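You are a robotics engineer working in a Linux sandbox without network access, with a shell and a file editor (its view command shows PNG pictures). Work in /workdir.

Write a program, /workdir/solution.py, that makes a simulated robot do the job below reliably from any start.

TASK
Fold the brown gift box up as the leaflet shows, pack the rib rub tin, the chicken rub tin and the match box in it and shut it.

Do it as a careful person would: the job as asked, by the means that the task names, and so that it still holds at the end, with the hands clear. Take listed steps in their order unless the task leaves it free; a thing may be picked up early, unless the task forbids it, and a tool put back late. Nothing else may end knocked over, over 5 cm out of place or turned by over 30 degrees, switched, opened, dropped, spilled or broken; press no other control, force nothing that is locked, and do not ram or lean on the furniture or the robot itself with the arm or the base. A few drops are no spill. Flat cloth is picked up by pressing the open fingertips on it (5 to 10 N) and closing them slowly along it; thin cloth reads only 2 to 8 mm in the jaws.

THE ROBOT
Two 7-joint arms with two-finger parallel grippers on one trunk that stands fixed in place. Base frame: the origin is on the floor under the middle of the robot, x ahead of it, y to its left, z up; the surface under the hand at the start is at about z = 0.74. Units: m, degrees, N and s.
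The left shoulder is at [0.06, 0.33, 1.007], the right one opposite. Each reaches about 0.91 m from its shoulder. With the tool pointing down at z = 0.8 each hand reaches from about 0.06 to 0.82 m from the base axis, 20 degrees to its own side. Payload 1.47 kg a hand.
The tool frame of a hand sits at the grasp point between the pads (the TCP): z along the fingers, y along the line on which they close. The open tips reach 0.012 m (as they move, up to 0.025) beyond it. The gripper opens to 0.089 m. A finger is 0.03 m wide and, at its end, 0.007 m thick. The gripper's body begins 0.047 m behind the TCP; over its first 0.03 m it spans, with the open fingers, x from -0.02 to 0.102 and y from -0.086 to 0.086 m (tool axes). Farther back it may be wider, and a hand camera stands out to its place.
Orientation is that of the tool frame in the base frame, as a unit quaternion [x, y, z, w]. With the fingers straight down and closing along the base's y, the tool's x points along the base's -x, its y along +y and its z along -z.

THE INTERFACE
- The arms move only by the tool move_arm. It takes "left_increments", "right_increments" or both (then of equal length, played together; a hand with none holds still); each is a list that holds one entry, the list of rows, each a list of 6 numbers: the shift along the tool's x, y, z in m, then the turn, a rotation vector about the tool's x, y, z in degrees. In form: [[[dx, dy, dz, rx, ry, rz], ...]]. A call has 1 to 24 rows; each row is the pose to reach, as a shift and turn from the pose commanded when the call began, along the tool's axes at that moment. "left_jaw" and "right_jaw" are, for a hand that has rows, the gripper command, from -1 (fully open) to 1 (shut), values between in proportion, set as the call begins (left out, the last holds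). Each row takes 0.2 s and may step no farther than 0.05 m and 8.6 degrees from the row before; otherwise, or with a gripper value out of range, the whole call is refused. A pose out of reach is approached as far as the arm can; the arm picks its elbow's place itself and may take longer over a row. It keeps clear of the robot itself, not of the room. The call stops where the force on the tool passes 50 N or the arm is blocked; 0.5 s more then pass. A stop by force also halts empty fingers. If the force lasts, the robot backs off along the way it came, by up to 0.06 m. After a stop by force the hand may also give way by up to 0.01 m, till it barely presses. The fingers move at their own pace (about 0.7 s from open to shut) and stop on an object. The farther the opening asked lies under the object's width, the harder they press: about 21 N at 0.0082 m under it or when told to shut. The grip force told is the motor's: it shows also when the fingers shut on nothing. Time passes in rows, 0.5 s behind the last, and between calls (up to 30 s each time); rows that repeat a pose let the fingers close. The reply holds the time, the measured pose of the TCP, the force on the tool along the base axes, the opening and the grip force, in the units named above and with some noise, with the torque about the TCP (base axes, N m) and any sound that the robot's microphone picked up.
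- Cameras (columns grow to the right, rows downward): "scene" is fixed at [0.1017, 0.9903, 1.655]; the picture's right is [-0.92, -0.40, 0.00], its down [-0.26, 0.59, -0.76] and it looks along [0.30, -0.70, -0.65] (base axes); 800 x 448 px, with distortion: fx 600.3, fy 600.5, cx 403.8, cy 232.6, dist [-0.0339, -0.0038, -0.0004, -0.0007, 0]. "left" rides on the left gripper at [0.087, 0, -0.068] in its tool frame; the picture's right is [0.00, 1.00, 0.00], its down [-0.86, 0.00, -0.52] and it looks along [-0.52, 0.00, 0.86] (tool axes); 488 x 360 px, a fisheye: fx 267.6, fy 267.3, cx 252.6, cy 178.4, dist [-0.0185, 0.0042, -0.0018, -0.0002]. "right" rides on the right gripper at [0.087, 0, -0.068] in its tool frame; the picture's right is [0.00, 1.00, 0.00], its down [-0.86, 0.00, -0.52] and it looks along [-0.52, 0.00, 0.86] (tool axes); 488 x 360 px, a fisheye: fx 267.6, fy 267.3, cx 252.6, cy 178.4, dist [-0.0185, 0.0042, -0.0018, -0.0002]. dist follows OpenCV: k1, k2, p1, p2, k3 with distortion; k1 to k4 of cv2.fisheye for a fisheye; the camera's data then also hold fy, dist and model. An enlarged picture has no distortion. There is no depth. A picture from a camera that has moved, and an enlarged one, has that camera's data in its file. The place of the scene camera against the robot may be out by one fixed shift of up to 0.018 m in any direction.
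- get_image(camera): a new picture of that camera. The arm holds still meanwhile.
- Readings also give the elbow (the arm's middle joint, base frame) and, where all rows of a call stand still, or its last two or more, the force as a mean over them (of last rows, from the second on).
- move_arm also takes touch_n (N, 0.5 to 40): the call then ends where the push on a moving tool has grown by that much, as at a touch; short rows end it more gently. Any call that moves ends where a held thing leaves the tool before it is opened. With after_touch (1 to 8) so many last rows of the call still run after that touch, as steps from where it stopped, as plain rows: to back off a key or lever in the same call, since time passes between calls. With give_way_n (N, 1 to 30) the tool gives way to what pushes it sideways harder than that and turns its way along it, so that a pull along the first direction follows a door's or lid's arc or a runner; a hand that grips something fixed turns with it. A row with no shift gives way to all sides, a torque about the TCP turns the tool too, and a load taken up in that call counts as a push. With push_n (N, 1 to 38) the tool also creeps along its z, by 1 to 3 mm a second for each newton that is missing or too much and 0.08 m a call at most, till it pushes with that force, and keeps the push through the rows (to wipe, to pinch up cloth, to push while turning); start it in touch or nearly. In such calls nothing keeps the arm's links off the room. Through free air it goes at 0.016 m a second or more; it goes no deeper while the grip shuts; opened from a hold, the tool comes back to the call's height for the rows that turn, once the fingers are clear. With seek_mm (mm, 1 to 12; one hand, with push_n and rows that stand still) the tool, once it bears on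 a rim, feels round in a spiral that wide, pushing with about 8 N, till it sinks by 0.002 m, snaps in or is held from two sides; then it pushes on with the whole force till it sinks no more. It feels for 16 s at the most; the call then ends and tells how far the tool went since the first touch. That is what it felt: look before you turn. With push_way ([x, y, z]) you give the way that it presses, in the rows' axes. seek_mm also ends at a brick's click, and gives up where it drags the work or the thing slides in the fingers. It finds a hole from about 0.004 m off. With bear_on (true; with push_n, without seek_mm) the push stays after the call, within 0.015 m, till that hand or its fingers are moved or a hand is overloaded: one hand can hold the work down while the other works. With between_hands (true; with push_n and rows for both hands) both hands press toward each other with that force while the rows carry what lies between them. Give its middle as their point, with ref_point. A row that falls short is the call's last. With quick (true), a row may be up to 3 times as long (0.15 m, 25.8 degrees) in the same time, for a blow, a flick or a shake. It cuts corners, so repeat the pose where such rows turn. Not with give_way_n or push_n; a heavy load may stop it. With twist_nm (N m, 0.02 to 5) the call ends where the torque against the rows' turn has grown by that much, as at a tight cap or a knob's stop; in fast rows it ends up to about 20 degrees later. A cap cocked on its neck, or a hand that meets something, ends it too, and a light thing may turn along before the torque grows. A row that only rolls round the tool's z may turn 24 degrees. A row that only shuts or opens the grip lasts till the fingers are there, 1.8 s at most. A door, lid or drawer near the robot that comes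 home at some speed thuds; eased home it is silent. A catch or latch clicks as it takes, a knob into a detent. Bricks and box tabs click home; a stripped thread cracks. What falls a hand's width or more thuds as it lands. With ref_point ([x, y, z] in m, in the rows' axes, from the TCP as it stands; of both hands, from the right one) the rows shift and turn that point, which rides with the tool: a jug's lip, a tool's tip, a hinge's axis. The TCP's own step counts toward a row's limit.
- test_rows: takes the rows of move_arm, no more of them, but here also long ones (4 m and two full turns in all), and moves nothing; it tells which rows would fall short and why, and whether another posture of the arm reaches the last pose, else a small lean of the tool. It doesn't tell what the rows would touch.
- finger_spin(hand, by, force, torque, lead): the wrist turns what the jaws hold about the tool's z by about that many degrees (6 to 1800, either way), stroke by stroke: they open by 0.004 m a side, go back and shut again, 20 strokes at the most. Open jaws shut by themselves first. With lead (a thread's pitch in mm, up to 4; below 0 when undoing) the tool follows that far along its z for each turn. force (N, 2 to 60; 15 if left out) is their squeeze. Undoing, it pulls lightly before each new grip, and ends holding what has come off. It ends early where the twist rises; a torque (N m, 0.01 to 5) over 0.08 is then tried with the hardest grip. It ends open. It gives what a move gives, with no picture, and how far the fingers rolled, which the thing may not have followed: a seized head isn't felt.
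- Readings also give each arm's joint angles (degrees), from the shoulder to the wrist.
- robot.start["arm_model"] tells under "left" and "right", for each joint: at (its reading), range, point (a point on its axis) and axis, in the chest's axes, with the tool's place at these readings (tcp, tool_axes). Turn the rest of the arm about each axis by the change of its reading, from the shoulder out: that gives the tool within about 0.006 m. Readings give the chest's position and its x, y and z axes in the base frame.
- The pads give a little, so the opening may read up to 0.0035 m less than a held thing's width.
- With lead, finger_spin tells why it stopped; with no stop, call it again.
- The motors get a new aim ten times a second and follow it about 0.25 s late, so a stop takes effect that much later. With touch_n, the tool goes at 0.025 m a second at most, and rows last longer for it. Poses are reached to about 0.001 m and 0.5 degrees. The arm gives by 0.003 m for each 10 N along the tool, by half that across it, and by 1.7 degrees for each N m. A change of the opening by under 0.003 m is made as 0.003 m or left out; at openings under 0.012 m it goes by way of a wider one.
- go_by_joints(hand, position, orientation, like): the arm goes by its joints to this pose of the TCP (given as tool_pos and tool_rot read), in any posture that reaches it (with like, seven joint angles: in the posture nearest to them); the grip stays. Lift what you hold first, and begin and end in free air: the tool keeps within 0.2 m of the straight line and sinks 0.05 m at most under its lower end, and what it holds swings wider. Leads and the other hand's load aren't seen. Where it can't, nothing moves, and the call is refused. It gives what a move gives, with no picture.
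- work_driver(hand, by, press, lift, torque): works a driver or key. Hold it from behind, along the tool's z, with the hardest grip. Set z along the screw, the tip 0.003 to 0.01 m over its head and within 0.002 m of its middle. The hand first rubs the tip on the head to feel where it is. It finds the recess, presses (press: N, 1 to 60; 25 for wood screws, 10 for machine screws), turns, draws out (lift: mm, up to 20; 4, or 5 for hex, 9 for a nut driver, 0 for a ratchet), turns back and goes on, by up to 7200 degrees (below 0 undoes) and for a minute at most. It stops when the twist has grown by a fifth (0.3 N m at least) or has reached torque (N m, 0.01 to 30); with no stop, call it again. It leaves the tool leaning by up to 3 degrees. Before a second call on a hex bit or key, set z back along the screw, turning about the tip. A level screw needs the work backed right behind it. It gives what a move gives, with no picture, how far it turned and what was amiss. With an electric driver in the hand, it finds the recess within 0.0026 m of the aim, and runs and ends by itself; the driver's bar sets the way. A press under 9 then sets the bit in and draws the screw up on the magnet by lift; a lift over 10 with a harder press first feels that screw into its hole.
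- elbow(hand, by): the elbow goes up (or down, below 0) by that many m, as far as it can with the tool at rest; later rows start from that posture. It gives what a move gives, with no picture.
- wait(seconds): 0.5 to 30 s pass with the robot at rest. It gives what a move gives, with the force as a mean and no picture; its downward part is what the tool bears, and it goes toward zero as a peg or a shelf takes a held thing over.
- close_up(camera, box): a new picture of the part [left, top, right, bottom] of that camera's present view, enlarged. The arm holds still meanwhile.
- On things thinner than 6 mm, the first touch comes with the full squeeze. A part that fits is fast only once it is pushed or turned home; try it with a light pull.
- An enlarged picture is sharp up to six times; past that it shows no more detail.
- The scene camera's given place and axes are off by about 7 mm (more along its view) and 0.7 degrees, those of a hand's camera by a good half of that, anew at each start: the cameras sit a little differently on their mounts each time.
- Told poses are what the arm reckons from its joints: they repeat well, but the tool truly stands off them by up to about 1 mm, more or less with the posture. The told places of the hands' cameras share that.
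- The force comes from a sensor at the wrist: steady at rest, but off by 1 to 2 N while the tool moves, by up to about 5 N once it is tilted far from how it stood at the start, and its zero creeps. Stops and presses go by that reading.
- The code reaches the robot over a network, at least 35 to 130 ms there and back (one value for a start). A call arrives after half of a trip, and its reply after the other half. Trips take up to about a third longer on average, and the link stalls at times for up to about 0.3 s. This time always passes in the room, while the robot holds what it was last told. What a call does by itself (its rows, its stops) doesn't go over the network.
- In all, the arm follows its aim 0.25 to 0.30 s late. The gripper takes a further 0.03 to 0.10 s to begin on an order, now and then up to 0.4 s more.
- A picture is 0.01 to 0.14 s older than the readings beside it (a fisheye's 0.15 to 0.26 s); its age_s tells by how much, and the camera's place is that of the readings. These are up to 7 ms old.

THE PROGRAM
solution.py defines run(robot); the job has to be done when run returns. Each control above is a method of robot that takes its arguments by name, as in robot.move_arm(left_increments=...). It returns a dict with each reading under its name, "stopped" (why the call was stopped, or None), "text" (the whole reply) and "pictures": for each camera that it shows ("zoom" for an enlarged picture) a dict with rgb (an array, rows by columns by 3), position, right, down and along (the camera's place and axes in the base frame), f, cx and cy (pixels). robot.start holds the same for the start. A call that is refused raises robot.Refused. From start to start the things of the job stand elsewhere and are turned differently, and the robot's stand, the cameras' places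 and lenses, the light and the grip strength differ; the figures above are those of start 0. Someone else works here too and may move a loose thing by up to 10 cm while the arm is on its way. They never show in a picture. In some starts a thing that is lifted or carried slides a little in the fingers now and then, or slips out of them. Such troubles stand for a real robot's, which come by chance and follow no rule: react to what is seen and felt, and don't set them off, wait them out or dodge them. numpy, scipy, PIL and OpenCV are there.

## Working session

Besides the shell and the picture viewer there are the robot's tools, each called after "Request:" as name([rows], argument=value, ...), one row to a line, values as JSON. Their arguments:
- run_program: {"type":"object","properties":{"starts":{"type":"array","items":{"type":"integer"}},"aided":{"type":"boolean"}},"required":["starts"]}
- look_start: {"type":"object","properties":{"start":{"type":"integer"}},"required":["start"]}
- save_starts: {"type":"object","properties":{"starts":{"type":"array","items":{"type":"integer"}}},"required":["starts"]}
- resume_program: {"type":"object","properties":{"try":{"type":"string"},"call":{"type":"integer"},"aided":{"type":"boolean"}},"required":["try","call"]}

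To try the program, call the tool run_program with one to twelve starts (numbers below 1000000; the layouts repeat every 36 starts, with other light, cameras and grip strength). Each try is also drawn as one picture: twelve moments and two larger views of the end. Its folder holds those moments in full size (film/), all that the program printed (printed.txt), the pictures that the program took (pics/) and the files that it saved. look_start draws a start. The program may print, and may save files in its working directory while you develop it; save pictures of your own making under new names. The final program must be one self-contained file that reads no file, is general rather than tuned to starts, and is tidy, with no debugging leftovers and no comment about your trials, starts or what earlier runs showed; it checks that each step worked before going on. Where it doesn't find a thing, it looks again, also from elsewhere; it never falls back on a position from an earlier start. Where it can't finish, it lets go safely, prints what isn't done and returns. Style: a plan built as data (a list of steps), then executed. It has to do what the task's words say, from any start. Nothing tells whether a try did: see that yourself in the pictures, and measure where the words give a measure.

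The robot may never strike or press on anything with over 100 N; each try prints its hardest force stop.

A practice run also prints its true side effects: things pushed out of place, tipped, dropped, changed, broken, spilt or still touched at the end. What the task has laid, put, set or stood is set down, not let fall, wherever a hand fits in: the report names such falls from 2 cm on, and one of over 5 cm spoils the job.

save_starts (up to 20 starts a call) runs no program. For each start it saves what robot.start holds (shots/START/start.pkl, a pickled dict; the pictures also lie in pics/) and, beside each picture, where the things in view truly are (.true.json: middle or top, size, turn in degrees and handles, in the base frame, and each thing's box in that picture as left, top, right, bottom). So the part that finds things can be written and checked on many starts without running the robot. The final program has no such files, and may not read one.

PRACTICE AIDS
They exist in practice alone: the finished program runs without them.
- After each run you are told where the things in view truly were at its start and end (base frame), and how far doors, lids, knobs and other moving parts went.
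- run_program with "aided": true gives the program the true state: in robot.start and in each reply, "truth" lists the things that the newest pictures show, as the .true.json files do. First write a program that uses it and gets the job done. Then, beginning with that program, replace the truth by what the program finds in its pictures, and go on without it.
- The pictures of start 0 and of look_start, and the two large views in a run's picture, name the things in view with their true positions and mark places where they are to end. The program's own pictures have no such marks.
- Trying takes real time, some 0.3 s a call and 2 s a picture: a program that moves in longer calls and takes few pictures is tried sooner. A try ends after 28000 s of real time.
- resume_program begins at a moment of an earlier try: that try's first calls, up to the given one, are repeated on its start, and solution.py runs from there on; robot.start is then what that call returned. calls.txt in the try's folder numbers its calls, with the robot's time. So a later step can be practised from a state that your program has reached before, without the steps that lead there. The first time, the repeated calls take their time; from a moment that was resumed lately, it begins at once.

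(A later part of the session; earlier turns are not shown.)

```bash
cd /workdir && cat src/p2_model.py src/p3_see.py
```

```text
# ---------------------------------------------------------------- the things

class Plate:
    """A flat part: its outline, sampled densely, its thickness and the crease that it hangs on."""

    def __init__(self, outline, thickness, parent=None, crease=(0, 0), axis=(1, 0)):
        self.outline = np.array(outline, float) / 1000
        self.thickness = thickness / 1000
        self.parent = parent
        self.crease = np.array([*crease, thickness / 2]) / 1000
        self.axis = np.array([*axis, 0.0])
        points, tangents = [], []
        for a, b in zip(self.outline, np.roll(self.outline, -1, axis=0)):
            count = int(np.linalg.norm(b - a) / 0.007) + 1
            points += [[*(a + (b - a) * (i + 0.5) / count), 0] for i in range(count)]
            tangents += [[*unit(b - a), 0]] * count
        self.points, self.tangents = np.array(points), np.array(tangents)


CARD = 2.8


def gift_box():
    """The blank lying flat: x to the right, y toward the lid, z up, the origin under the floor."""
    def both(half):
        return half + [(-x, y) for x, y in reversed(half)]

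    plates = {
        'floor': Plate(both([(108.2, -66.5), (108.2, 66.5)]), CARD),
        'front': Plate(both([(4, -129.5), (8, -132.5), (11, -139.5), (104.8, -139.5), (104.8, -66.5)]),
                       CARD, 'floor', (0, -66.5), (-1, 0)),
        'back': Plate(both([(104.8, 66.5), (104.8, 139.7)]), CARD, 'floor', (0, 66.5)),
        'lid': Plate(both([(97, 139.7), (97, 269)]), CARD, 'back', (0, 139.7)),
        'flap': Plate(both([(92, 269), (92, 315), (89.3, 325.5), (82, 332.8), (72, 335.5)]), CARD, 'lid', (0, 269)),
    }
    ear = [(104.8, 68.5), (166.8, 68.5), (166.8, 121), (142, 134.3), (104.8, 137.2)]
    sides = {
        'front ear': ('front', [(x, -y) for x, y in ear]),
        'back ear': ('back', ear),
        'outer': ('floor', [(108.2, -67.3), (181.3, -67.3), (181.3, 67.3), (108.2, 67.3)]),
        'top': ('{} outer', [(181.3, -63.7), (188.1, -63.7), (188.1, 63.7), (181.3, 63.7)]),
        'inner': ('{} top', [(188.1, -63.3), (259.2, -60.8), (259.2, -48), (260.7, -46), (260.7, -24), (259.2, -22),
                             (259.2, 22), (260.7, 24), (260.7, 46), (259.2, 48), (259.2, 60.8), (188.1, 63.3)]),
        'wing': ('lid', [(97, 141), (106, 142.5), (119, 148.7), (131, 158), (143, 171), (158, 193),
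                         (160.4, 200), (160.4, 238.7), (97, 262.8)]),
    }
    for (side, k), (name, (parent, outline)) in product(SIDE.items(), sides.items()):
        plates[f'{side} {name}'] = Plate([(k * x, y) for x, y in outline], CARD, parent.format(side),
                                         (k * outline[0][0], 0), (0, -k))
    return plates


class Thing:
    """Plates joined by creases: where the first one lies and how far each crease is bent."""

    def __init__(self, plates, c, R, angles=()):
        self.plates, self.c, self.R, self.angles = plates, np.array(c, float), R, dict(angles)
        self.frames = {}

    @property
    def yaw(self):
        return bearing(self.R)

    def angle(self, name):
        return self.angles.get(name, 0)

    def bent(self, angles=(), **more):
        return Thing(self.plates, self.c, self.R, {**self.angles, **dict(angles), **more})

    def moved(self, by):
        return Thing(self.plates, self.c + by, self.R, self.angles)

    def laid(self, place, yaw):
        """The same thing, level on the table."""
        return Thing(self.plates, [place[0], place[1], TABLE], rot(UP, yaw), self.angles)

    def carried(self, start, end):
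        """The same thing after a ride with a tool from one pose to another."""
        turn = end.R @ start.R.T
        return Thing(self.plates, end.p + turn @ (self.c - start.p), turn @ self.R, self.angles)

    def swung(self, point, axis, angle):
        turn, pivot = rot(self.V(*axis), angle), self.P(*point)
        return Thing(self.plates, pivot + turn @ (self.c - pivot), turn @ self.R, self.angles)

    def grounded(self):
        return self.moved(UP * (TABLE - self.rim()[0][:, 2].min()))

    def frame(self, name):
        if name is None:
            return self.R, self.c
        if name not in self.frames:
            plate = self.plates[name]
            R, c = self.frame(plate.parent)
            turn = rot(plate.axis, self.angle(name))
            self.frames[name] = R @ turn, c + R @ (plate.crease - turn @ plate.crease)
        return self.frames[name]

    def P(self, x, y, z=CARD / 2, on=None):
        """A point of a plate, given in millimetres as on the flat blank, in the room."""
        R, c = self.frame(on)
        return c + R @ np.array([x, y, z]) / 1000

    def V(self, x, y, z, on=None):
        """A direction that rides on a plate, in the room."""
        return self.frame(on)[0] @ np.array([x, y, z], float)

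    def local(self, point):
        return self.R.T @ (point - self.c) * 1000

    def rim(self):
        """Points round all plates on their lower and upper faces, and the outline's direction there."""
        parts = []
        for name, plate in self.plates.items():
            R, c = self.frame(name)
            lower = plate.points @ R.T + c
            parts.append([lower, lower + R[:, 2] * plate.thickness, plate.tangents @ R.T])
        return np.concatenate(parts, axis=1)

    def rings(self, rim):
        """Splits values that belong to the rim's points by plate."""
        return np.split(rim, np.cumsum([len(plate.points) for plate in self.plates.values()])[:-1])

    def pinch(self, on, x, y, inward, camera):
        """The pose that holds a plate by its faces, with the fingertips at (x, y)."""
        return tip(self.P(x, y, on=on), pointing(self.V(*inward, 0, on), self.V(*camera, 0, on)), 0.003)


def block(length, width, height):
    corners = [(length * i / 2, width * j / 2) for i, j in ((-1, -1), (1, -1), (1, 1), (-1, 1))]
    return Thing({'body': Plate(corners, height, axis=(0, 1))}, [0, 0, TABLE], np.eye(3))


BLANK = Thing(gift_box(), [0, 0, TABLE], np.eye(3))
Item = namedtuple('Item', 'colour length width height')
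ITEMS = {
    'rib rub tin': Item('red', 94, 54, 16),
    'chicken rub tin': Item('yellow', 94, 54, 16),
    'match box': Item('blue', 110, 46, 16),
}


# ---------------------------------------------------------------- seeing

# Colours as logarithms of red and of blue over green, counted from the table's colour.
TONES = {'table': (0, 0), 'card': (0.53, -0.25), 'red': (1.0, -0.05), 'yellow': (0.5, -0.68),
         'blue': (0.02, 0.41), 'grey': (0.38, -0.03), 'green': (0.15, -0.6)}
CELL = 0.004
GRID = np.stack(np.meshgrid(np.arange(0, 1.2, CELL), np.arange(-0.8, 0.8, CELL), [TABLE], indexing='ij'), -1)[:, :, 0]


class Fit(namedtuple('Fit', 'thing found wrong doubt')):
    """A thing fitted to pictures: how many points of its outline were found, how many lie on bare table."""

    @property
    def score(self):
        return self.found - 3 * self.wrong

    def sound(self, least):
        return self.found >= least and self.wrong < 0.2 * self.found


def sample(image, pixels, how=cv2.INTER_LINEAR):
    return cv2.remap(image, pixels.astype(np.float32), None, how)


def cell_of(points):
    """Points of the room as (column, row) of the table map."""
    return np.round((points - GRID[0, 0])[..., 1::-1] / CELL).astype(np.int32)


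def footprint(thing, margin=0.0):
    """The cells of the table map that a thing covers, grown by a margin."""
    cells = np.zeros(GRID.shape[:2], np.uint8)
    for ring in thing.rings(cell_of(thing.rim()[0])):
        cv2.fillPoly(cells, [ring], 1)
    return clearance(cells) <= margin


def clearance(cells):
    """For each cell of the table map, how far the nearest of the given cells is."""
    return cv2.distanceTransform((cells == 0).astype(np.uint8), cv2.DIST_L2, 5) * CELL


class View:
    """A picture from a hand's fisheye camera."""

    def __init__(self, hand, picture, mount):
        self.hand, self.picture, self.mount = hand, picture, mount
        self.rgb = cv2.GaussianBlur(picture['rgb'].astype(np.float32), (0, 0), 0.6)
        logs = np.log(self.rgb + 4)
        tone = logs[..., ::2] - logs[..., 1:2]
        teal = (np.abs(tone - (-0.38, 0.03)) < 0.18).all(-1) & (self.rgb[..., 1] > 50)
        tone -= np.median(tone[teal], axis=0) if teal.sum() > 2000 else (-0.38, 0.03)
        offs = {name: np.linalg.norm(tone - centre, axis=-1) for name, centre in TONES.items()}
        nearest = np.minimum.reduce(list(offs.values()))
        lit = self.rgb.max(-1) > 30
        self.masks = {name: ((off == nearest) & (off < 0.3) & lit).astype(np.uint8) for name, off in offs.items()}
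        self.masks['other'] = 1 - self.masks['table']

    def camera(self):
        """The camera's place and axes, corrected for how it sits on its mount."""
        axes = np.column_stack([self.picture[axis] for axis in ('right', 'down', 'along')])
        return self.picture['position'] + axes @ self.mount[:3], axes @ cv2.Rodrigues(self.mount[3:])[0]

    def project(self, points):
        eye, axes = self.camera()
        ray = (points - eye) @ axes
        radius = np.hypot(ray[..., 0], ray[..., 1]) + 1e-12
        angle = np.minimum(np.arctan2(radius, ray[..., 2]), 1.6)
        angle = angle * np.polyval([*self.picture['dist'][::-1], 1], angle ** 2)
        focus = np.array([self.picture['f'], self.picture['fy']])
        return ray[..., :2] * (angle / radius)[..., None] * focus + (self.picture['cx'], self.picture['cy'])

    def shows(self, pixels):
        return ((pixels > 4) & (pixels < np.array(self.rgb.shape[1::-1]) - 5)).all(-1)

    def cover(self, thing):
        """The pixels that a thing would cover."""
        cover = np.zeros(self.rgb.shape[:2], np.uint8)
        for face in self.project(thing.rim()[:2]):
            for ring in thing.rings(np.round(face * 16).astype(np.int32)):
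                cv2.fillPoly(cover, [ring], 1, shift=4)
        return cover

    def outline(self, thing):
        """Where a thing's outline would lie: which points of its rim, on which face, facing which way."""
        lower, upper, tangents = thing.rim()
        faces, cover = np.array([self.project(lower), self.project(upper)]), self.cover(thing)
        along = self.project(lower + tangents * 1e-3) - faces[0]
        normals = along[:, ::-1] * (1, -1) / (np.linalg.norm(along, axis=1, keepdims=True) + 1e-9)
        index, normals = np.tile(np.arange(len(lower)), 2), np.vstack([normals, -normals])
        face = (((faces[1] - faces[0])[index] * normals).sum(1) > 0).astype(int)
        pixels = faces[face, index]
        probes = pixels[:, None] + normals[:, None] * np.array([-3, 2.5, 4])[:, None]
        keep = (sample(cover, probes, cv2.INTER_NEAREST) == (1, 0, 0)).all(1) & self.shows(pixels)
        return face[keep], index[keep], pixels[keep], normals[keep]

    def bare(self, thing):
        """For the points of a thing's outline, whether the table shows inside."""
        _, _, pixels, normals = self.outline(thing)
        column, row = np.round(pixels - 3 * normals).astype(int).T
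        return self.masks['table'][row, column] > 0

    def borders(self, pixels, normals, reach, inner):
        """How far along each normal the nearest change from `inner` to table lies (nan for none)."""
        if not len(pixels):
            return np.zeros(0)
        run = np.arange(-reach - 3, reach + 3.1, 0.5)
        line = pixels[:, None] + normals[:, None] * run[:, None]
        rgb = sample(self.rgb, line)
        inside, middle, outside = rgb[:, :-12], rgb[:, 6:-6], rgb[:, 12:]
        level = ((middle - (inside + outside) / 2) * (inside - outside)).sum(-1)
        fits = (sample(self.masks[inner], line[:, :-12], cv2.INTER_NEAREST)
                & sample(self.masks['table'], line[:, 12:], cv2.INTER_NEAREST)
                & self.shows(line[:, 6:-6]) & (np.linalg.norm(inside - outside, axis=-1) > 20))
        crossing = (fits[:, :-1] & fits[:, 1:]).astype(bool) & (level[:, :-1] >= 0) & (level[:, 1:] < 0)
        at = run[6:-7] + 0.5 * level[:, :-1] / np.maximum(level[:, :-1] - level[:, 1:], 1e-6)
        at = np.where(crossing, at, np.inf)
        nearest = at[np.arange(len(at)), np.abs(at).argmin(1)]
        return np.where(np.isfinite(nearest), nearest, np.nan)


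def fit(views, guess, inner, bends=(), slack=(0.02, 10), reaches=(24, 16, 10, 6, 4, 3, 3), calibrate=False):
    """Moves and bends a thing until its outline lies on the borders with the table in the views.

    `slack` says how far it may have shifted and turned, `bends` how far each crease may be off.
    With `calibrate` the cameras' places on their mounts are adjusted too.
    """
    bends = dict(bends)
    mounts = list({view.hand: view.mount for view in views}.values()) if calibrate else []
    spread = np.array([slack[0], slack[0], slack[1], 0.5, *bends.values(), *([0.004] * 3 + [0.008] * 3) * len(mounts)])

    def state(x):
        x = x * spread
        for mount, values in zip(mounts, x[4 + len(bends):].reshape(-1, 6)):
            mount[:] = values
        angles = {name: guess.angle(name) + by for name, by in zip(bends, x[4:])}
        return Thing(guess.plates, guess.c + [x[0], x[1], 0], rot(UP, x[2]) @ guess.R, {**guess.angles, **angles})

    def across(x, outlines):
        rim = state(x).rim()
        return np.concatenate([(view.project(rim[face, index]) * normals).sum(1) + x[3] * spread[3]
                               for view, (face, index, _, normals) in zip(views, outlines)])

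    x = np.zeros(len(spread))
    for reach in reaches:
        thing = state(x)
        outlines = [view.outline(thing) for view in views]
        errors = np.concatenate([view.borders(*outline[2:], reach, inner) for view, outline in zip(views, outlines)])
        seen = np.isfinite(errors)
        errors, now = errors[seen] - x[3] * spread[3], across(x, outlines)
        slopes = np.column_stack([(across(x + step, outlines) - now)[seen] for step in np.eye(len(x)) * 0.01]) / 0.01
        change = np.zeros(len(x))
        for _ in range(4):
            weights = (1 + ((errors - slopes @ change) / (reach / 3)) ** 2) ** -2 / max(1, reach / 4) ** 2
            normal = slopes.T @ (slopes * weights[:, None]) + np.eye(len(x))
            change = np.linalg.solve(normal, slopes.T @ (errors * weights) - x)
        x = x + change
    thing = state(x)
    found = int((np.abs(errors - slopes @ change) < 1.5).sum())
    wrong = sum(view.bare(thing).sum() for view in views)
    doubt = np.sqrt(np.diag(np.linalg.inv(normal))) * spread
    return Fit(thing, found, int(wrong), dict(zip(['x', 'y', 'yaw', 'blur', *bends], doubt)))


def table_map(views, colour, height=0.0):
    """For each cell of the table, in what share of the views that see it plainly it has this colour."""
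    votes, voters = np.zeros(GRID.shape[:2]), np.zeros(GRID.shape[:2])
    for view in views:
        pixels = view.project(GRID + UP * height)
        plain = sum(mask for name, mask in view.masks.items() if name not in ('grey', 'other'))
        nearness = np.linalg.norm(GRID - view.camera()[0], axis=-1) ** -3
        votes += sample(view.masks[colour], pixels, cv2.INTER_NEAREST) * nearness
        voters += sample(plain, pixels, cv2.INTER_NEAREST) * nearness
    return votes / np.maximum(voters, 1e-6)


def find_edge(views):
    """The x of the table's near edge."""
    table = cv2.medianBlur((table_map(views, 'table') > 0.5).astype(np.uint8), 5)[:, np.abs(GRID[0, :, 1]) < 0.55]
    require(table.any(0).mean() > 0.3, 'the table is not in view')
    edge = np.percentile(table.argmax(0)[table.any(0)], 30) * CELL
    found = []
    for view in views:
        if view.camera()[0][0] > edge + 0.05:
            line = np.array([(edge, y, TABLE) for y in np.arange(-0.4, 0.4, 0.005)])
            pixels = view.project(line)
            inward = (view.project(line + (0.001, 0, 0)) - pixels) / 0.001
            scale = np.linalg.norm(inward, axis=1)
            found += list(edge + view.borders(pixels, inward / scale[:, None], 8, 'other') / scale)
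    require(np.isfinite(found).sum() > 20, "the table's edge is not in view")
    return float(np.nanmedian(found))


def find_blank(views, edge):
    """Searches the whole table for the flat blank."""
    score = (table_map(views, 'card') - table_map(views, 'table')) * (GRID[..., 0] > edge)
    score = cv2.resize(score.astype(np.float32), None, fx=0.5, fy=0.5, interpolation=cv2.INTER_AREA)
    middle = GRID[GRID.shape[0] // 2, GRID.shape[1] // 2]
    best = []
    for yaw in range(0, 360, 5):
        flat = BLANK.laid(middle, yaw)
        pattern = (2.0 * footprint(flat) - footprint(flat, 0.03))[::2, ::2]
        match = cv2.filter2D(score, -1, pattern.astype(np.float32), borderType=cv2.BORDER_CONSTANT)
        row, column = np.unravel_index(match.argmax(), match.shape)
        best.append((match.max(), yaw, GRID[2 * row, 2 * column]))
    _, yaw, place = max(best, key=lambda entry: entry[0])
    return BLANK.laid(place, yaw)


def best_of(fits):
    return max(fits, key=lambda result: result.score, default=None)


def find_box(views, guess, ways, edge):
    """Finds the box near where it is thought to be, or else farther off; gives None if it is not in view.

    `ways` are other ways in which it may be folded.
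    """
    def settle(start):
        bends = [name for name in ('front', 'back', 'lid', 'flap') if start.angle(name if name == 'front' else 'back')]
        return fit(views, start, 'card', dict.fromkeys(bends, 4))

    def settle_any(start):
        return best_of(settle(start.bent(way)) for way in ({}, *ways))

    best = settle_any(guess)
    if not best.sound(60):
        if guess.angle('back'):
            starts = [guess.moved((x, y, 0)) for x, y in product(np.arange(-0.1, 0.11, 0.05), repeat=2)]
        else:
            starts = [find_blank(views, edge).bent(guess.angles)]
        rough = best_of(fit(views, start, 'card', slack=(0.03, 15), reaches=(24, 20, 12, 8, 4)) for start in starts)
        best = settle_any(rough.thing)
    return best.thing if best.sound(60) else None


def left_behind(views, before, after, edge):
    """Whether card rather than table shows where the box was before a fold and is not after it."""
    table = block(470, 1100, 1).laid((edge + 0.245, 0), 0)
    card = bare = 0
    for view in views:
        freed = view.cover(before) & view.cover(table) & ~cv2.dilate(view.cover(after), np.ones((3, 3)))
        card, bare = card + (view.masks['card'] & freed).sum(), bare + (view.masks['table'] & freed).sum()
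    return card > bare + 10


def patches(cells):
    """The rectangles round the patches of a map: middle as (row, column), area, and turn of the long side."""
    cells = cv2.morphologyEx(cells.astype(np.uint8), cv2.MORPH_CLOSE, np.ones((5, 5)))
    for contour in cv2.findContours(cells, cv2.RETR_EXTERNAL, cv2.CHAIN_APPROX_NONE)[0]:
        (column, row), (across, along), angle = cv2.minAreaRect(contour)
        yield np.array([row, column]), cv2.contourArea(cv2.convexHull(contour)), 90 * (across > along) - angle


def fit_item(views, guess):
    return fit(views, guess, 'other', slack=(0.01, 10), reaches=(12, 8, 5, 3, 3))


def find_item(views, name, region):
    """Looks for an item within a region of the table map; gives None if it is not there."""
    item = ITEMS[name]
    size = item.length * item.width * 1e-6 / CELL ** 2
    cells = (table_map(views, item.colour, item.height / 1000) > 0.4) & region
    best = best_of(fit_item(views, block(*item[1:]).laid(GRID[0, 0, :2] + middle * CELL, yaw + turn))
                   for middle, area, yaw in patches(cells) if 0.3 < area / size < 2 for turn in (0, 90))
    return best.thing if best and best.sound(15) else None


def find_packed(views, name, box):
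    """The place on the box's floor where an item's colour shows; None if it is not in the box."""
    item = ITEMS[name]
    floor = np.stack(np.meshgrid(np.arange(-104, 105, 2), np.arange(-66, 67, 2), [CARD + item.height],
                                 indexing='ij'), -1)[:, :, 0]
    seen = []
    for view in views:
        cells = sample(view.masks[item.colour], view.project(box.c + floor @ box.R.T / 1000), cv2.INTER_NEAREST)
        seen += patches(cv2.morphologyEx(cells, cv2.MORPH_OPEN, np.ones((3, 3))))
    middle, area, _ = max(seen, key=lambda patch: patch[1], default=(None, 0, None))
    return floor[0, 0, :2] + 2 * middle if 4 * area > 0.4 * item.length * item.width else None
```

```bash
cd /workdir && cat dev/rep.py dev/build.py; cat /tmp/x.py; python3 dev/rep.py 038_start23 2 3 -v | cut -c1-220 | head -90
```

```text
"""rep.py RUN [first last] [-v]: a try's log in short."""
import sys,json,glob,numpy as np
from scipy.spatial.transform import Rotation as Rot
def load(run):
    run=(glob.glob(f'/workdir/runs/{run}') or sorted(glob.glob(f'/workdir/runs/{run}*')))[-1]; return run,[json.loads(l) for l in open(run+'/log.jsonl')]
short=lambda n:''.join(w[0] for w in n.split())
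def tr(e): return {t['name'].replace('brown gift box ',''):t for t in e.get('truth') or []}
def angles(T): return {short(n):round(t['now']) for n,t in T.items() if 'now' in t}
def tyaw(T):
    for a,c in (('left outer wall','right outer wall'),):
        if a in T and c in T: d=np.array(T[c]['pivot'])-T[a]['pivot']; return np.degrees(np.arctan2(d[1],d[0]))
    return T['brown gift box']['yaw']
yaw=lambda b:np.degrees(np.arctan2(b['R'][1][0],b['R'][0][0])); wrap=lambda a,p=360:(a+p/2)%p-p/2
I=lambda v:np.round(v).astype(int).tolist()
if __name__=='__main__':
    run,L=load(sys.argv[1]); nums=[int(a) for a in sys.argv[2:] if a.isdigit()]; a,b=(nums+[0,99][len(nums):]); v='-v' in sys.argv
    lastn=-1; T={}; step=0; shown={}; print(run)
    for e in L:
        if e['kind']=='step':
            step=e['step']
            if a<=step<=b: print(f"## {step} {e['what']} t={e['t']:.0f} n={e['n']}")
        if e['kind']=='call': now=tr(e); T.update(now)
        if not a<=step<b: continue
        if e['kind']=='refused': print('  REFUSED',e['at'],e['why'][:150])
        if e['kind']=='look' and (e['n']!=lastn or e['fits']>1):
            lastn=e['n']
            t=T.get('brown gift box'); B=e['box']; A=angles(T); ch={k:x for k,x in A.items() if abs(x-shown.get(k,0))>2}; shown.update(ch)
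            print(f"  #{e['n']} look {e['found']}/{e['wrong']}"+(f" x{e['fits']}" if e['fits']>1 else ''),*(['at',I(np.array(B['c'][:2])*1000),round(yaw(B))] if B else ['NONE']),*(['err',I((np.array(B['c'][:2])-t['centre'][:2])*1000),f"{wrap(yaw(B)-tyaw(T)):.1f}",
                  ' '.join(f"{k[:2]}{B['a'][k]-T[n]['now']:+.0f}" for k,n in (('front','front wall'),('back','back wall'),('lid','lid'),('flap','tuck flap')) if k in B['a'] and n in T and abs(B['a'][k]-T[n]['now'])>2.5)] if B and t else []),'|',' '.join(f'{k}={x}' for k,x in ch.items()))
        if e['kind']=='packed' and e['at'] is not None:
            t,bb=T[e['name']],T['brown gift box']; y=np.radians(tyaw(T)); d=(np.array(t['centre'])-bb['centre'])*1000
            print(f"  #{e['n']} {short(e['name'])} packed",I(e['at']),'true',I([np.cos(y)*d[0]+np.sin(y)*d[1],-np.sin(y)*d[0]+np.cos(y)*d[1],d[2],wrap(t['yaw']-tyaw(T)-90,180)]))
        if e['kind']=='inhand':
            c=np.array(e['item']['c']); t=min([T[n] for n in ('match box','rib rub tin','chicken rub tin') if n in T],key=lambda t:np.linalg.norm(t['centre']-c))
            print(f"  #{e['n']} in hand {e['found']}/{e['wrong']} moved",I((c-e['guess']['c'])*1000),'err',I((c+[0,0,0.008]-t['centre'])*1000),'tilt',t['tilt'])
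        if e['kind']=='item':
            t=T.get(e['name']); B=e['item']; print(f"  #{e['n']} {short(e['name'])}",max(e['fits'],default=None),*(['at',I(np.array(B['c'][:2])*1000)] if B else ['NONE']),*(['err',I((np.array(B['c'][:2])-t['centre'][:2])*1000),f"{wrap(yaw(B)-t['yaw'],180):.0f}"] if B and t else []))
        if e['kind']=='call' and e['call'] in('move_arm','go_by_joints'):
            r=e['r']; out=[]; odd=r['stopped'] and not e['at'][0].startswith('set_down') or e['heard'] and 'heard' in e['heard'][-1]
            for h in ('left','right'):
                p=np.array(e['aim'][h][:3]); R=Rot.from_quat(e['aim'][h][3:]); k=e['args']
                if h+'_increments' in k: row=np.array(k[h+'_increments']); p,R=p+R.apply(row[:3]),R*Rot.from_rotvec(row[3:],degrees=True)
                elif k.get('hand')==h: p,R=np.array(k['position']),Rot.from_quat(k['orientation'])
                else: continue
                err=(np.array(r[h+'_tool_pos'])-p)*1000; ang=np.degrees((R.inv()*Rot.from_quat(r[h+'_tool_rot'])).magnitude()); F=np.array(r[h+'_contact_force']); q=np.array(r[h+'_joint angles'])
                bad=('push_n' not in k and (np.linalg.norm(err)>(9 if 'touch_n' in k else 6) or np.linalg.norm(F)>12)) or ang>2.5 or np.abs(q[[0,2,4,6]]).max()>172
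                odd=odd or bad; out.append(f"{h[0]} e={I(err)} {ang:.1f} F={I(F)} o={r[h+'_opening']*1000:.1f}"+(f' q={I(q)}' if bad else ''))
            if v or odd:
                A=angles(now); ch={k:x for k,x in A.items() if abs(x-shown.get(k,0))>2}; shown.update(ch); t=now.get('brown gift box')
                print(f"  #{e['n']} {r['time']:.0f}s {e['at'][0]}",' '.join(out),(r['stopped'] or '')[11:70],*[h for h in e['heard'] if 'heard' in h],'|',*([I(np.array(t['centre'])*1000),t['yaw']] if t and v else []),' '.join(f'{k}={x}' for k,x in ch.items()))
"""build.py [final] [stop=N] [from=RUN:STEP] [extra=file]"""
import sys,json,glob
A=dict(a.split('=') if '=' in a else (a,1) for a in sys.argv[1:])
src=''.join(open(f).read() for f in sorted(glob.glob('/workdir/src/p*.py')))
if 'final' not in A:
    d=open('/workdir/dev/dbg.py').read()
    if 'stop' in A: d=d.replace('STOP = 99',f"STOP = {A['stop']}")
    if 'from' in A:
        run,step=A['from'].split(':'); run=sorted(glob.glob(f'/workdir/runs/{run}*'))[-1]
        S=[e for e in map(json.loads,open(run+'/log.jsonl')) if e['kind']=='step' and e['step']==int(step)][0]
        d=d.replace('RESUME = None','RESUME = '+repr(S)); print(run,'call',S['n'],S['what'])
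    src+=d
    if 'extra' in A: src+=open(A['extra']).read()
compile(src,'solution.py','exec'); open('/workdir/solution.py','w').write(src); print(len(src.split('\n')),'lines')

_run = run
_move = Arms.move
def move(self, ways, jaws=(), step=0.045, **k):
    if step == 0.008 and len(ways) == 2:
        for i in range(0, 6, 2): _move(self, {h: w[i:i+2] for h, w in ways.items()}, jaws, step=step, **k)
    else: return _move(self, ways, jaws, step=step, **k)
Arms.move = move
def probe(job):
    arms = job.arms; robot = arms.robot._r; job.stand_by('left'); out = open('probe.txt', 'w')
    def R(a): return pointing(np.array([cos(a), 0, -sin(a)]), np.array([0, 1.0, 0]))
    arms.go('right', Pose(np.array([0.25, 0.05, 0.88]), R(65)), 'hook')
    for o in (0.058, 0.085):
        arms.grip({'right': o})
        for y in (0.05,) if o > 0.06 else (0.12, 0.05, -0.02):
            for a in (57, 65, 72, 80):
                res = []
                for x in (0.19, 0.21, 0.23, 0.25):
                    rows = [increment(arms.aim['right'], Pose(np.array([x, y, z]), R(a))) for z in np.arange(0.83, 0.715, -0.005)]
                    t = robot.test_rows(right_increments=[rows])['text']; print(o, y, a, x, t[:400].replace('\n', ' '), file=out)
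    job.stand_by('right')
PLAN[2] = Step('drag', Job.drag_to_edge); PLAN[3] = Step('probe', probe); STOP = 4
/workdir/runs/038_start23
## 2 drag t=46 n=40
  #41 48s drag_to_edge:960 l e=[0, 0, 0] 0.2 F=[0, 0, 0] o=51.2  | [551, 4, 741] 137.0 
  #42 50s drag_to_edge:960 r e=[0, -1, -1] 0.2 F=[0, 0, 0] o=60.0  | [551, 4, 741] 137.0 
  #45 look 476/0 at [552, 4] 137 err [1, 0] 0.1  | 
  #46 54s stroke:946 l e=[0, 0, 0] 0.2 F=[0, 0, 1] o=0.0 r e=[0, 1, 0] 0.2 F=[0, -1, 0] o=0.0  | [551, 4, 741] 137.0 
  #47 55s stroke:947 l e=[0, 0, 0] 0.2 F=[0, 0, 1] o=0.0 r e=[0, 1, 0] 0.1 F=[0, -1, 0] o=0.0  | [551, 4, 741] 137.0 
  #48 57s stroke:948 l e=[0, -1, -4] 0.2 F=[-2, 3, 8] o=0.0 r e=[1, 2, -4] 0.2 F=[-2, -3, 7] o=0.0  | [551, 4, 741] 137.0 
  #49 59s stroke:950 l e=[4, -2, 2] 0.6 F=[3, 0, 7] o=0.0 r e=[3, 0, 3] 0.5 F=[2, -2, 6] o=0.0  | [533, 15, 741] 139.0 
  #50 61s stroke:950 l e=[4, -1, 3] 0.6 F=[4, 0, 7] o=0.0 r e=[3, 0, 3] 0.5 F=[2, -3, 8] o=0.0  | [509, 30, 741] 143.0 
  #51 63s stroke:950 l e=[4, -1, 3] 0.7 F=[4, 0, 8] o=0.0 r e=[2, 0, 3] 0.5 F=[1, -4, 8] o=0.0  | [482, 49, 741] 148.0 
  #52 65s stroke:952 l e=[0, 0, -2] 0.1 F=[0, 0, 1] o=0.0 r e=[0, 1, -1] 0.1 F=[0, -1, 0] o=0.0  | [481, 50, 742] 148.0 
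  #53 66s drag_to_edge:967 l e=[0, 0, 0] 0.2 F=[0, 0, 0] o=0.0 r e=[1, 0, 0] 0.4 F=[0, 0, 0] o=0.0  | [481, 50, 742] 148.0 
  #56 look 427/0 x3 at [481, 50] 149 err [0, 0] 4.8  | 
  #57 70s stroke:946 l e=[0, 0, 0] 0.3 F=[0, 0, 1] o=0.0 r e=[0, 0, 0] 0.3 F=[0, 0, 0] o=0.0  | [481, 50, 742] 148.0 
  #58 71s stroke:947 l e=[1, -1, -1] 0.4 F=[0, 0, 1] o=0.0 r e=[0, 0, -1] 0.2 F=[0, -1, 0] o=0.0  | [481, 50, 742] 148.0 
  #59 72s stroke:948 l e=[0, -2, -4] 0.3 F=[-1, 2, 7] o=0.0 r e=[0, 1, -3] 0.1 F=[-1, -3, 7] o=0.0  | [481, 50, 741] 148.0 
  #60 74s stroke:950 l e=[3, -2, 3] 0.6 F=[3, 0, 6] o=0.0 r e=[-1, 3, 3] 0.4 F=[-4, 1, 6] o=0.0  | [480, 49, 741] 150.0 
  #61 76s stroke:950 l e=[4, -1, 3] 0.6 F=[4, 0, 7] o=0.0 r e=[-1, 1, 2] 0.4 F=[-4, -1, 7] o=0.0  | [478, 50, 741] 152.0 
  #62 78s stroke:950 l e=[4, -1, 3] 0.8 F=[4, 2, 7] o=0.0 r e=[-1, 0, 3] 0.2 F=[-4, -2, 8] o=0.0  | [475, 54, 741] 155.0 
  #63 79s stroke:952 l e=[-1, -1, -1] 0.2 F=[0, 0, 1] o=0.0 r e=[0, -1, 0] 0.1 F=[0, -1, 0] o=0.0  | [475, 54, 742] 155.0 
  #64 81s drag_to_edge:967 l e=[1, 0, 0] 0.4 F=[0, 0, -1] o=0.0 r e=[1, 0, 0] 0.5 F=[0, -1, 0] o=0.0  | [475, 54, 742] 155.0 
  #67 look 419/0 x3 at [475, 55] 155 err [0, 1] 8.8  | 
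  #68 84s stroke:946 l e=[1, 0, 0] 0.3 F=[0, 0, 1] o=0.0 r e=[0, 1, 0] 0.3 F=[0, -1, 0] o=0.0  | [475, 54, 742] 155.0 
  #69 85s stroke:947 l e=[1, 0, 0] 0.3 F=[0, 0, 1] o=0.0 r e=[0, 1, -1] 0.2 F=[0, -1, 0] o=0.0  | [475, 54, 742] 155.0 
  #70 87s stroke:948 l e=[1, -2, -4] 0.4 F=[-3, 3, 9] o=0.0 r e=[0, 2, -4] 0.1 F=[-2, -4, 8] o=0.0  | [476, 54, 741] 155.0 
  #71 89s stroke:950 l e=[4, -1, 3] 0.6 F=[3, 0, 5] o=0.0 r e=[-1, 3, 3] 0.3 F=[-3, 2, 6] o=0.0  | [475, 53, 741] 156.0 
  #72 90s stroke:950 l e=[5, -1, 3] 0.7 F=[4, 1, 7] o=0.0 q=[1, 12, 28, 146, 27, 18, 2] r e=[-1, 2, 3] 0.4 F=[-5, 0, 8] o=0.0  | [474, 54, 741] 157.0 
  #73 92s stroke:950 l e=[6, 0, 4] 0.7 F=[4, 2, 9] o=0.0 q=[1, 7, 32, 152, 34, 16, 1] r e=[-1, 1, 3] 0.2 F=[-4, -1, 8] o=0.0  | [467, 57, 741] 161.0 
  #74 93s stroke:952 l e=[1, 0, -1] 0.2 F=[0, 0, 1] o=0.0 r e=[0, 1, 0] 0.1 F=[0, -1, 0] o=0.0  | [467, 57, 742] 161.0 
  #75 95s drag_to_edge:967 l e=[1, 0, 1] 0.3 F=[0, 0, 0] o=0.0 r e=[0, -1, 0] 0.3 F=[0, 0, 0] o=0.0  | [467, 57, 742] 161.0 
  #78 look 401/0 x3 at [467, 58] 161 err [0, 1] 12.7  | 
  #79 99s stroke:946 l e=[1, 0, 0] 0.2 F=[0, 0, 1] o=0.0 r e=[-1, -1, 0] 0.2 F=[0, -1, 0] o=0.0  | [467, 57, 742] 161.0 
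  #80 100s stroke:947 l e=[0, -1, 1] 0.2 F=[0, 0, 1] o=0.0 r e=[-1, -1, 0] 0.3 F=[0, -1, 0] o=0.0  | [467, 57, 742] 161.0 
  #81 102s stroke:948 l e=[0, -2, -4] 0.1 F=[-2, 3, 8] o=0.0 r e=[-1, 0, -3] 0.2 F=[-1, -4, 7] o=0.0  | [467, 57, 741] 161.0 
  #82 104s stroke:950 l e=[3, -1, 3] 0.5 F=[3, 0, 6] o=0.0 r e=[-1, 1, 2] 0.6 F=[-4, 1, 6] o=0.0  | [466, 56, 741] 162.0 
  #83 106s stroke:950 l e=[4, -1, 3] 0.5 F=[3, 0, 6] o=0.0 r e=[-2, 1, 2] 0.6 F=[-4, 0, 8] o=0.0  | [465, 56, 741] 163.0 
  #84 107s stroke:950 l e=[5, 0, 4] 0.4 F=[4, 1, 8] o=0.0 q=[-8, 8, 41, 152, 29, 15, 4] r e=[-2, -1, 2] 0.4 F=[-4, -2, 8] o=0.0  | [462, 59, 741] 166.0 
  #85 108s stroke:952 l e=[0, 0, 0] 0.2 F=[0, 0, 1] o=0.0 r e=[-1, -1, 0] 0.2 F=[0, -1, 0] o=0.0  | [462, 59, 741] 166.0 
  #86 111s drag_to_edge:967 l e=[0, 0, 0] 0.1 F=[0, 0, 0] o=0.0 r e=[0, 1, 0] 0.3 F=[0, 0, 0] o=0.0  | [462, 59, 741] 166.0 
  #89 look 389/0 x3 at [463, 59] 166 err [1, 0] 16.0  | 
  #90 114s stroke:946 l e=[0, 0, 0] 0.4 F=[0, 0, 0] o=0.0 r e=[1, 1, -1] 0.4 F=[0, -1, 0] o=0.0  | [462, 59, 741] 166.0 
  #91 116s stroke:947 l e=[0, 0, 0] 0.2 F=[0, 0, 1] o=0.0 r e=[1, 0, -1] 0.1 F=[0, -1, 0] o=0.0  | [462, 59, 741] 166.0 
  #92 117s stroke:948 l e=[1, -1, -4] 0.3 F=[-3, 3, 8] o=0.0 r e=[1, 2, -3] 0.1 F=[-2, -5, 8] o=0.0  | [462, 59, 741] 166.0 
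  #93 119s stroke:950 l e=[3, 0, 3] 0.5 F=[3, 0, 6] o=0.0 r e=[-1, 2, 3] 0.2 F=[-4, 0, 6] o=0.0  | [461, 58, 741] 167.0 
  #94 121s stroke:950 l e=[4, 1, 3] 0.6 F=[4, 0, 6] o=0.0 r e=[-1, 2, 3] 0.3 F=[-4, 0, 7] o=0.0  | [460, 58, 741] 168.0 
  #95 123s stroke:950 l e=[5, 0, 3] 0.7 F=[4, 1, 7] o=0.0 r e=[0, 1, 3] 0.2 F=[-4, -2, 8] o=0.0  | [458, 61, 741] 171.0 
  #96 124s stroke:952 l e=[0, 0, -1] 0.2 F=[0, 0, 0] o=0.0 r e=[0, 0, 0] 0.1 F=[0, 0, 0] o=0.0  | [458, 61, 742] 171.0 
  #97 126s drag_to_edge:967 l e=[0, 0, 1] 0.4 F=[0, 0, 0] o=0.0 r e=[0, 0, 0] 0.3 F=[0, 0, 0] o=0.0  | [458, 61, 742] 171.0 
  #100 look 373/0 x3 at [458, 61] 171 err [0, 0] 2.5  | 
  #101 129s stroke:946 l e=[0, 0, 0] 0.1 F=[0, 0, 1] o=0.0 r e=[0, 0, 0] 0.3 F=[0, -1, 0] o=0.0  | [458, 61, 742] 171.0 
  #102 130s stroke:947 l e=[0, 0, 0] 0.1 F=[0, 0, 1] o=0.0 r e=[0, 0, 1] 0.2 F=[0, -1, 0] o=0.0  | [458, 61, 742] 171.0 
  #103 132s stroke:948 l e=[1, -1, -4] 0.3 F=[-2, 3, 8] o=0.0 r e=[0, 2, -4] 0.1 F=[-2, -4, 8] o=0.0  | [458, 61, 741] 171.0 
  #104 133s stroke:950 l e=[4, -1, 3] 0.6 F=[4, 0, 6] o=0.0 r e=[-1, 3, 3] 0.4 F=[-4, 1, 8] o=0.0  | [457, 60, 741] 171.0 
  #105 135s stroke:950 l e=[4, 0, 3] 0.6 F=[3, 2, 8] o=0.0 r e=[-1, 2, 3] 0.4 F=[-5, 0, 10] o=0.0  | [456, 59, 741] 173.0 
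  #106 137s stroke:950 l e=[5, 0, 3] 0.7 F=[4, 0, 8] o=0.0 q=[-34, 14, 62, 153, 4, 12, 23] r e=[-1, 1, 3] 0.3 F=[-5, -2, 10] o=0.0  | [453, 61, 741] 175.0 
  #107 138s stroke:952 l e=[0, 0, -1] 0.2 F=[0, 0, 0] o=0.0 r e=[0, 0, 0] 0.2 F=[0, -1, 0] o=0.0  | [453, 61, 742] 175.0 
  #108 140s drag_to_edge:967 l e=[0, -1, 1] 0.5 F=[0, 0, 0] o=0.0 r e=[0, 0, 0] 0.4 F=[0, 0, 0] o=0.0  | [453, 61, 742] 175.0 
  #111 look 368/0 x3 at [454, 61] 175 err [1, 0] 0.1  | 
  #112 144s stroke:946 l e=[0, 0, 0] 0.4 F=[0, 0, 1] o=0.0 r e=[0, 0, 0] 0.1 F=[0, -1, 0] o=0.0  | [453, 61, 742] 175.0 
  #113 145s stroke:947 l e=[0, 0, 0] 0.3 F=[0, 0, 1] o=0.0 r e=[0, 0, -1] 0.1 F=[0, -1, 0] o=0.0  | [453, 61, 742] 175.0 
  #114 146s stroke:948 l e=[0, -1, -3] 0.3 F=[-3, 3, 8] o=0.0 r e=[0, 1, -4] 0.1 F=[-2, -3, 6] o=0.0  | [454, 61, 741] 175.0 
  #115 148s stroke:950 l e=[3, 0, 3] 0.6 F=[3, 0, 6] o=0.0 r e=[-1, 2, 3] 0.1 F=[-4, 1, 6] o=0.0  | [453, 60, 741] 176.0 
  #116 150s stroke:950 l e=[4, 0, 3] 0.7 F=[4, 0, 6] o=0.0 r e=[-2, 1, 3] 0.1 F=[-4, 0, 6] o=0.0  | [451, 59, 742] 177.0 
  #117 152s stroke:950 l e=[5, 0, 3] 0.7 F=[5, 2, 9] o=0.0 r e=[0, -1, 3] 0.1 F=[-4, -2, 6] o=0.0  | [447, 61, 741] 180.0 
  #118 153s stroke:952 l e=[0, 0, -1] 0.3 F=[0, 0, 1] o=0.0 r e=[0, -1, 1] 0.3 F=[0, -1, 0] o=0.0  | [447, 61, 742] 180.0 
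  #119 155s drag_to_edge:967 l e=[0, 1, 0] 0.4 F=[0, 0, 0] o=0.0 r e=[0, 0, 0] 0.2 F=[0, 0, 0] o=0.0  | [447, 61, 742] 180.0 
  #122 look 368/0 x3 at [447, 61] -180 err [0, 0] 0.0  | 
  #123 159s stroke:946 l e=[0, 0, 0] 0.2 F=[0, 0, 1] o=0.0 r e=[0, 0, 0] 0.2 F=[0, -1, 0] o=0.0  | [447, 61, 742] 180.0 
  #124 160s stroke:947 l e=[1, 0, 0] 0.3 F=[0, 0, 1] o=0.0 r e=[1, 0, 0] 0.3 F=[0, -1, 0] o=0.0  | [447, 61, 742] 180.0 
  #125 161s stroke:948 l e=[1, 0, -2] 0.2 F=[-3, 3, 8] o=0.0 r e=[0, 1, -3] 0.3 F=[-2, -2, 6] o=0.0  | [447, 61, 741] 180.0 
  #126 163s stroke:950 l e=[4, -1, 3] 0.7 F=[4, 0, 6] o=0.0 r e=[-1, 3, 3] 0.5 F=[-4, 1, 6] o=0.0  | [446, 60, 741] -179.0 
  #127 165s stroke:950 l e=[3, 0, 3] 0.5 F=[4, 0, 6] o=0.0 r e=[-2, 1, 3] 0.3 F=[-4, 0, 7] o=0.0  | [445, 59, 741] -178.0 
  #128 166s stroke:950 l e=[3, -1, 3] 0.5 F=[3, 1, 6] o=0.0 r e=[-1, 0, 3] 0.4 F=[-4, -1, 6] o=0.0  | [443, 61, 741] -175.0 
  #129 168s stroke:952 l e=[0, 0, -1] 0.2 F=[0, 0, 1] o=0.0 r e=[-1, 0, 0] 0.3 F=[0, -1, 0] o=0.0  | [443, 61, 742] -175.0 
  #130 170s drag_to_edge:967 l e=[0, 1, 0] 0.3 F=[0, 0, -1] o=0.0 r e=[1, 0, 0] 0.4 F=[0, 0, 0] o=0.0  | [443, 61, 742] -175.0 
  #133 look 367/0 x3 at [444, 61] -175 err [1, 0] 0.2  | 
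  #134 173s stroke:946 l e=[0, 0, 0] 0.4 F=[0, 0, 1] o=0.0 r e=[0, 1, 0] 0.2 F=[0, -1, 0] o=0.0  | [443, 61, 742] -175.0 
  #135 175s stroke:947 l e=[0, 0, 0] 0.3 F=[0, 0, 1] o=0.0 r e=[0, 0, 1] 0.2 F=[0, -1, 0] o=0.0  | [443, 61, 742] -175.0 
  #136 177s stroke:948 l e=[1, -1, -2] 0.3 F=[-2, 2, 8] o=0.0 r e=[1, 1, -3] 0.2 F=[-2, -3, 7] o=0.0  | [444, 61, 741] -176.0 
  #137 178s stroke:950 l e=[2, 0, 3] 0.4 F=[3, 0, 5] o=0.0 r e=[0, 2, 3] 0.4 F=[-4, 1, 7] o=0.0  | [443, 60, 741] -175.0 
  #138 180s stroke:950 l e=[2, -1, 3] 0.4 F=[4, 1, 6] o=0.0 r e=[0, 2, 3] 0.3 F=[-4, 0, 8] o=0.0  | [442, 59, 742] -173.0 
  #139 182s stroke:950 l e=[2, 0, 3] 0.5 F=[4, 1, 6] o=0.0 r e=[0, 0, 3] 0.3 F=[-4, -1, 8] o=0.0  | [441, 60, 741] -171.0 
  #140 183s stroke:952 l e=[0, 0, 0] 0.2 F=[0, 0, 1] o=0.0 r e=[0, 0, -1] 0.2 F=[0, -1, 0] o=0.0  | [441, 60, 742] -171.0 
  #141 186s drag_to_edge:967 l e=[0, 1, 0] 0.4 F=[0, 0, -1] o=0.0 r e=[0, 1, -1] 0.3 F=[0, 0, 0] o=0.0  | [441, 60, 742] -171.0 
  #144 look 352/0 x3 at [441, 60] -171 err [0, 0] 0.2  | 
  #145 189s stroke:946 l e=[0, 1, 0] 0.4 F=[0, 0, 1] o=0.0 r e=[0, 0, -1] 0.3 F=[0, -1, 0] o=0.0  | [441, 60, 742] -171.0 
  #146 191s stroke:947 l e=[0, 0, 0] 0.3 F=[0, 0, 1] o=0.0 r e=[0, 0, 0] 0.2 F=[0, -1, 0] o=0.0  | [441, 60, 742] -171.0 
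  #147 192s stroke:948 l e=[0, -1, -2] 0.4 F=[-2, 2, 7] o=0.0 r e=[1, 2, -4] 0.1 F=[-2, -3, 7] o=0.0  | [441, 60, 741] -171.0 
  #148 194s stroke:950 l e=[3, 0, 3] 0.6 F=[3, 0, 6] o=0.0 r e=[0, 3, 3] 0.3 F=[-3, 1, 6] o=0.0  | [440, 59, 741] -170.0 
```

```bash
cd /workdir && for r in 036 037_start2 037_start19 037_start23 037_start30 038_start19; do python3 dev/rep.py $r 2 3 | grep -E "look|runs|stopped|force" | cut -c1-140 | head -22; done
```

```text
/workdir/runs/036_start12
  #61 look 465/0 at [487, -43] -94 err [0, -1] 0.1  | 
  #70 look 401/0 at [434, 65] -87 err [1, -1] -0.1  | 
  #79 look 383/0 at [428, 77] -90 err [0, -1] 0.1  | 
  #94 look 325/0 at [432, 74] -90 err [0, -1] 0.2  | fw=69
/workdir/runs/037_start2
  #34 look 377/0 at [535, 0] -152 err [0, 1] -0.2  | 
  #43 look 358/0 at [447, 44] -127 err [0, -1] -0.2  | 
  #47 66s stroke:951 l e=[15, 7, 4] 0.6 F=[0, 0, 0] o=0.0 r e=[-7, -5, 3] 0.2 F=[0, 0, 2] o=0.0 row 18 (right hand): the force on the tool p
  #53 look 460/0 x3 at [429, 14] -99 err [0, 0] 0.1  | 
  #58 look 368/0 at [429, 14] -99 err [0, 0] 0.0  | 
  #67 look 371/0 at [422, 82] -92 err [0, 0] 0.1  | 
  #82 look 314/0 at [424, 79] -91 err [0, 1] -0.1  | fw=69
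/workdir/runs/037_start19
  #45 look 420/0 at [669, -27] 51 err [0, 0] -0.0  | 
  #54 look 363/0 at [640, -62] 30 err [0, 0] -12.2  | 
  #63 look 386/0 at [620, -67] 14 err [0, 0] -7.2  | 
  #72 look 373/0 at [600, -67] -2 err [-1, 1] -0.0  | 
  #81 look 346/0 x3 at [588, -64] -15 err [-1, 0] 0.0  | 
  #90 look 329/0 at [569, -55] -34 err [-1, 0] -0.1  | 
  #94 144s stroke:951 l e=[-52, 6, 3] 0.3 F=[1, 1, 2] o=0.0 r e=[97, -21, 3] 1.2 F=[0, 0, 2] o=0.0 row 9 (left hand): the force on the tool 
  #100 look 497/0 at [559, -47] -43 err [-1, 0] 0.0  | 
  #105 look 374/0 at [559, -47] -43 err [-1, 0] 0.0  | 
  #109 167s stroke:951 l e=[-40, 12, 3] 0.1 F=[0, 1, 3] o=0.0 r e=[69, -20, 2] 0.9 F=[0, -1, 2] o=0.0 row 12 (left hand): the force on the t
  #115 look 496/0 at [543, -40] -58 err [0, -1] -0.2  | 
  #120 look 361/0 at [543, -39] -58 err [0, 0] -0.2  | 
  #129 look 394/0 at [534, 33] -86 err [-1, 0] -0.0  | 
  #138 look 390/0 at [530, 54] -89 err [0, 0] 0.1  | 
  #153 look 389/0 at [531, 49] -89 err [-1, -1] 0.0 fr-29 | 
/workdir/runs/037_start23
  #45 look 478/0 at [552, 4] 137 err [1, 0] 0.1  | 
  #54 look 402/0 at [444, 67] 158 err [1, 0] 0.1  | 
  #63 look 399/0 at [439, 65] 173 err [0, 1] 0.3  | 
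  #72 look 372/0 x3 at [427, 64] -173 err [0, 0] 0.3  | 
  #81 look 326/0 x3 at [417, 59] -158 err [0, 0] 0.1  | 
  #85 112s stroke:951 l e=[146, 15, 3] 0.5 F=[0, 0, 2] o=0.0 r e=[-63, 5, 4] 0.7 F=[0, -2, 3] o=0.0 row 4 (right hand): the force on the too
  #91 look 484/0 at [415, 58] -156 err [0, 1] 0.3  | 
  #96 look 386/0 at [415, 57] -156 err [0, 0] 0.4  | 
  #100 133s stroke:951 l e=[131, 17, 3] 0.6 F=[0, 0, 2] o=0.0 r e=[-57, -3, 3] 0.4 F=[0, -2, 3] o=0.0 row 6 (right hand): the force on the t
  #106 look 483/0 at [409, 57] -152 err [0, 0] -0.1  | 
  #111 look 386/0 at [409, 57] -152 err [0, 0] -0.0  | 
  #120 look 360/0 at [383, 48] -130 err [0, 0] 0.3  | 
  #124 167s stroke:951 l e=[98, 24, 3] 0.5 F=[0, 1, 2] o=0.0 r e=[-62, -4, 3] 0.3 F=[1, -1, 2] o=0.0 row 8 (right hand): the force on the to
  #130 look 489/0 at [374, 44] -122 err [0, 0] 0.1  | 
/workdir/runs/037_start30
  #45 look 448/0 at [420, 55] -128 err [-1, 0] 0.0  | 
  #54 look 448/0 at [371, 27] -101 err [-1, -1] 0.2  | 
  #63 look 340/0 at [319, 118] -88 err [-1, 0] -0.1  | 
  #76 look 458/0 at [320, 118] -88 err [0, 0] -0.2  | 
  #81 look 333/0 at [320, 118] -88 err [0, 0] -0.1  | 
  #96 look 436/0 at [320, 118] -88 err [-1, 0] -0.2  | 
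  #101 look 333/0 at [320, 118] -88 err [-1, 0] -0.1  | 
  #114 look 462/0 at [320, 118] -88 err [0, 0] -0.2  | 
/workdir/runs/038_start19
  #60 look 427/0 at [669, -27] 51 err [0, 0] -0.1  | 
  #71 look 389/0 x3 at [661, -43] 43 err [0, 1] 0.1  | 
  #82 look 378/0 x3 at [655, -50] 35 err [0, 1] -4.0  | 
  #93 look 386/0 x3 at [648, -54] 29 err [-1, 1] -7.4  | 
  #104 look 397/0 x3 at [644, -57] 23 err [-1, 0] -10.7  | 
  #115 look 404/0 x3 at [640, -59] 18 err [-1, 0] -13.3  | 
  #126 look 408/0 x3 at [636, -60] 13 err [-1, 1] -15.6  | 
  #137 look 395/0 x3 at [630, -62] 8 err [-1, 0] -2.5  | 
  #148 look 393/0 x3 at [626, -62] 5 err [0, 0] -0.1  | 
  #159 look 383/0 x3 at [622, -62] 1 err [-1, 0] -0.2  | 
  #170 look 360/0 x3 at [620, -62] -3 err [0, 0] -0.2  | 
  #181 look 353/0 x3 at [617, -61] -8 err [-1, 0] 0.0  | 
  #192 look 314/0 x3 at [613, -61] -12 err [-1, 0] -0.2  | 
  #203 look 298/0 x3 at [608, -59] -17 err [-1, 0] -0.3  | 
  #217 look 516/0 x3 at [602, -57] -24 err [0, 0] 0.0  | 
  #222 look 403/0 at [601, -56] -24 err [-1, 1] -0.1  | 
  #233 look 275/0 x3 at [590, -53] -32 err [-2, 0] -0.1  | 
  #244 look 288/0 x3 at [583, -47] -41 err [-1, 1] -0.1  | 
  #255 look 330/0 x3 at [572, -41] -51 err [-1, 1] -0.1  | 
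  #266 look 362/0 x3 at [556, -33] -63 err [0, 0] 0.1  | 
  #277 look 382/0 at [537, 35] -79 err [0, 0] -0.1  | 
```

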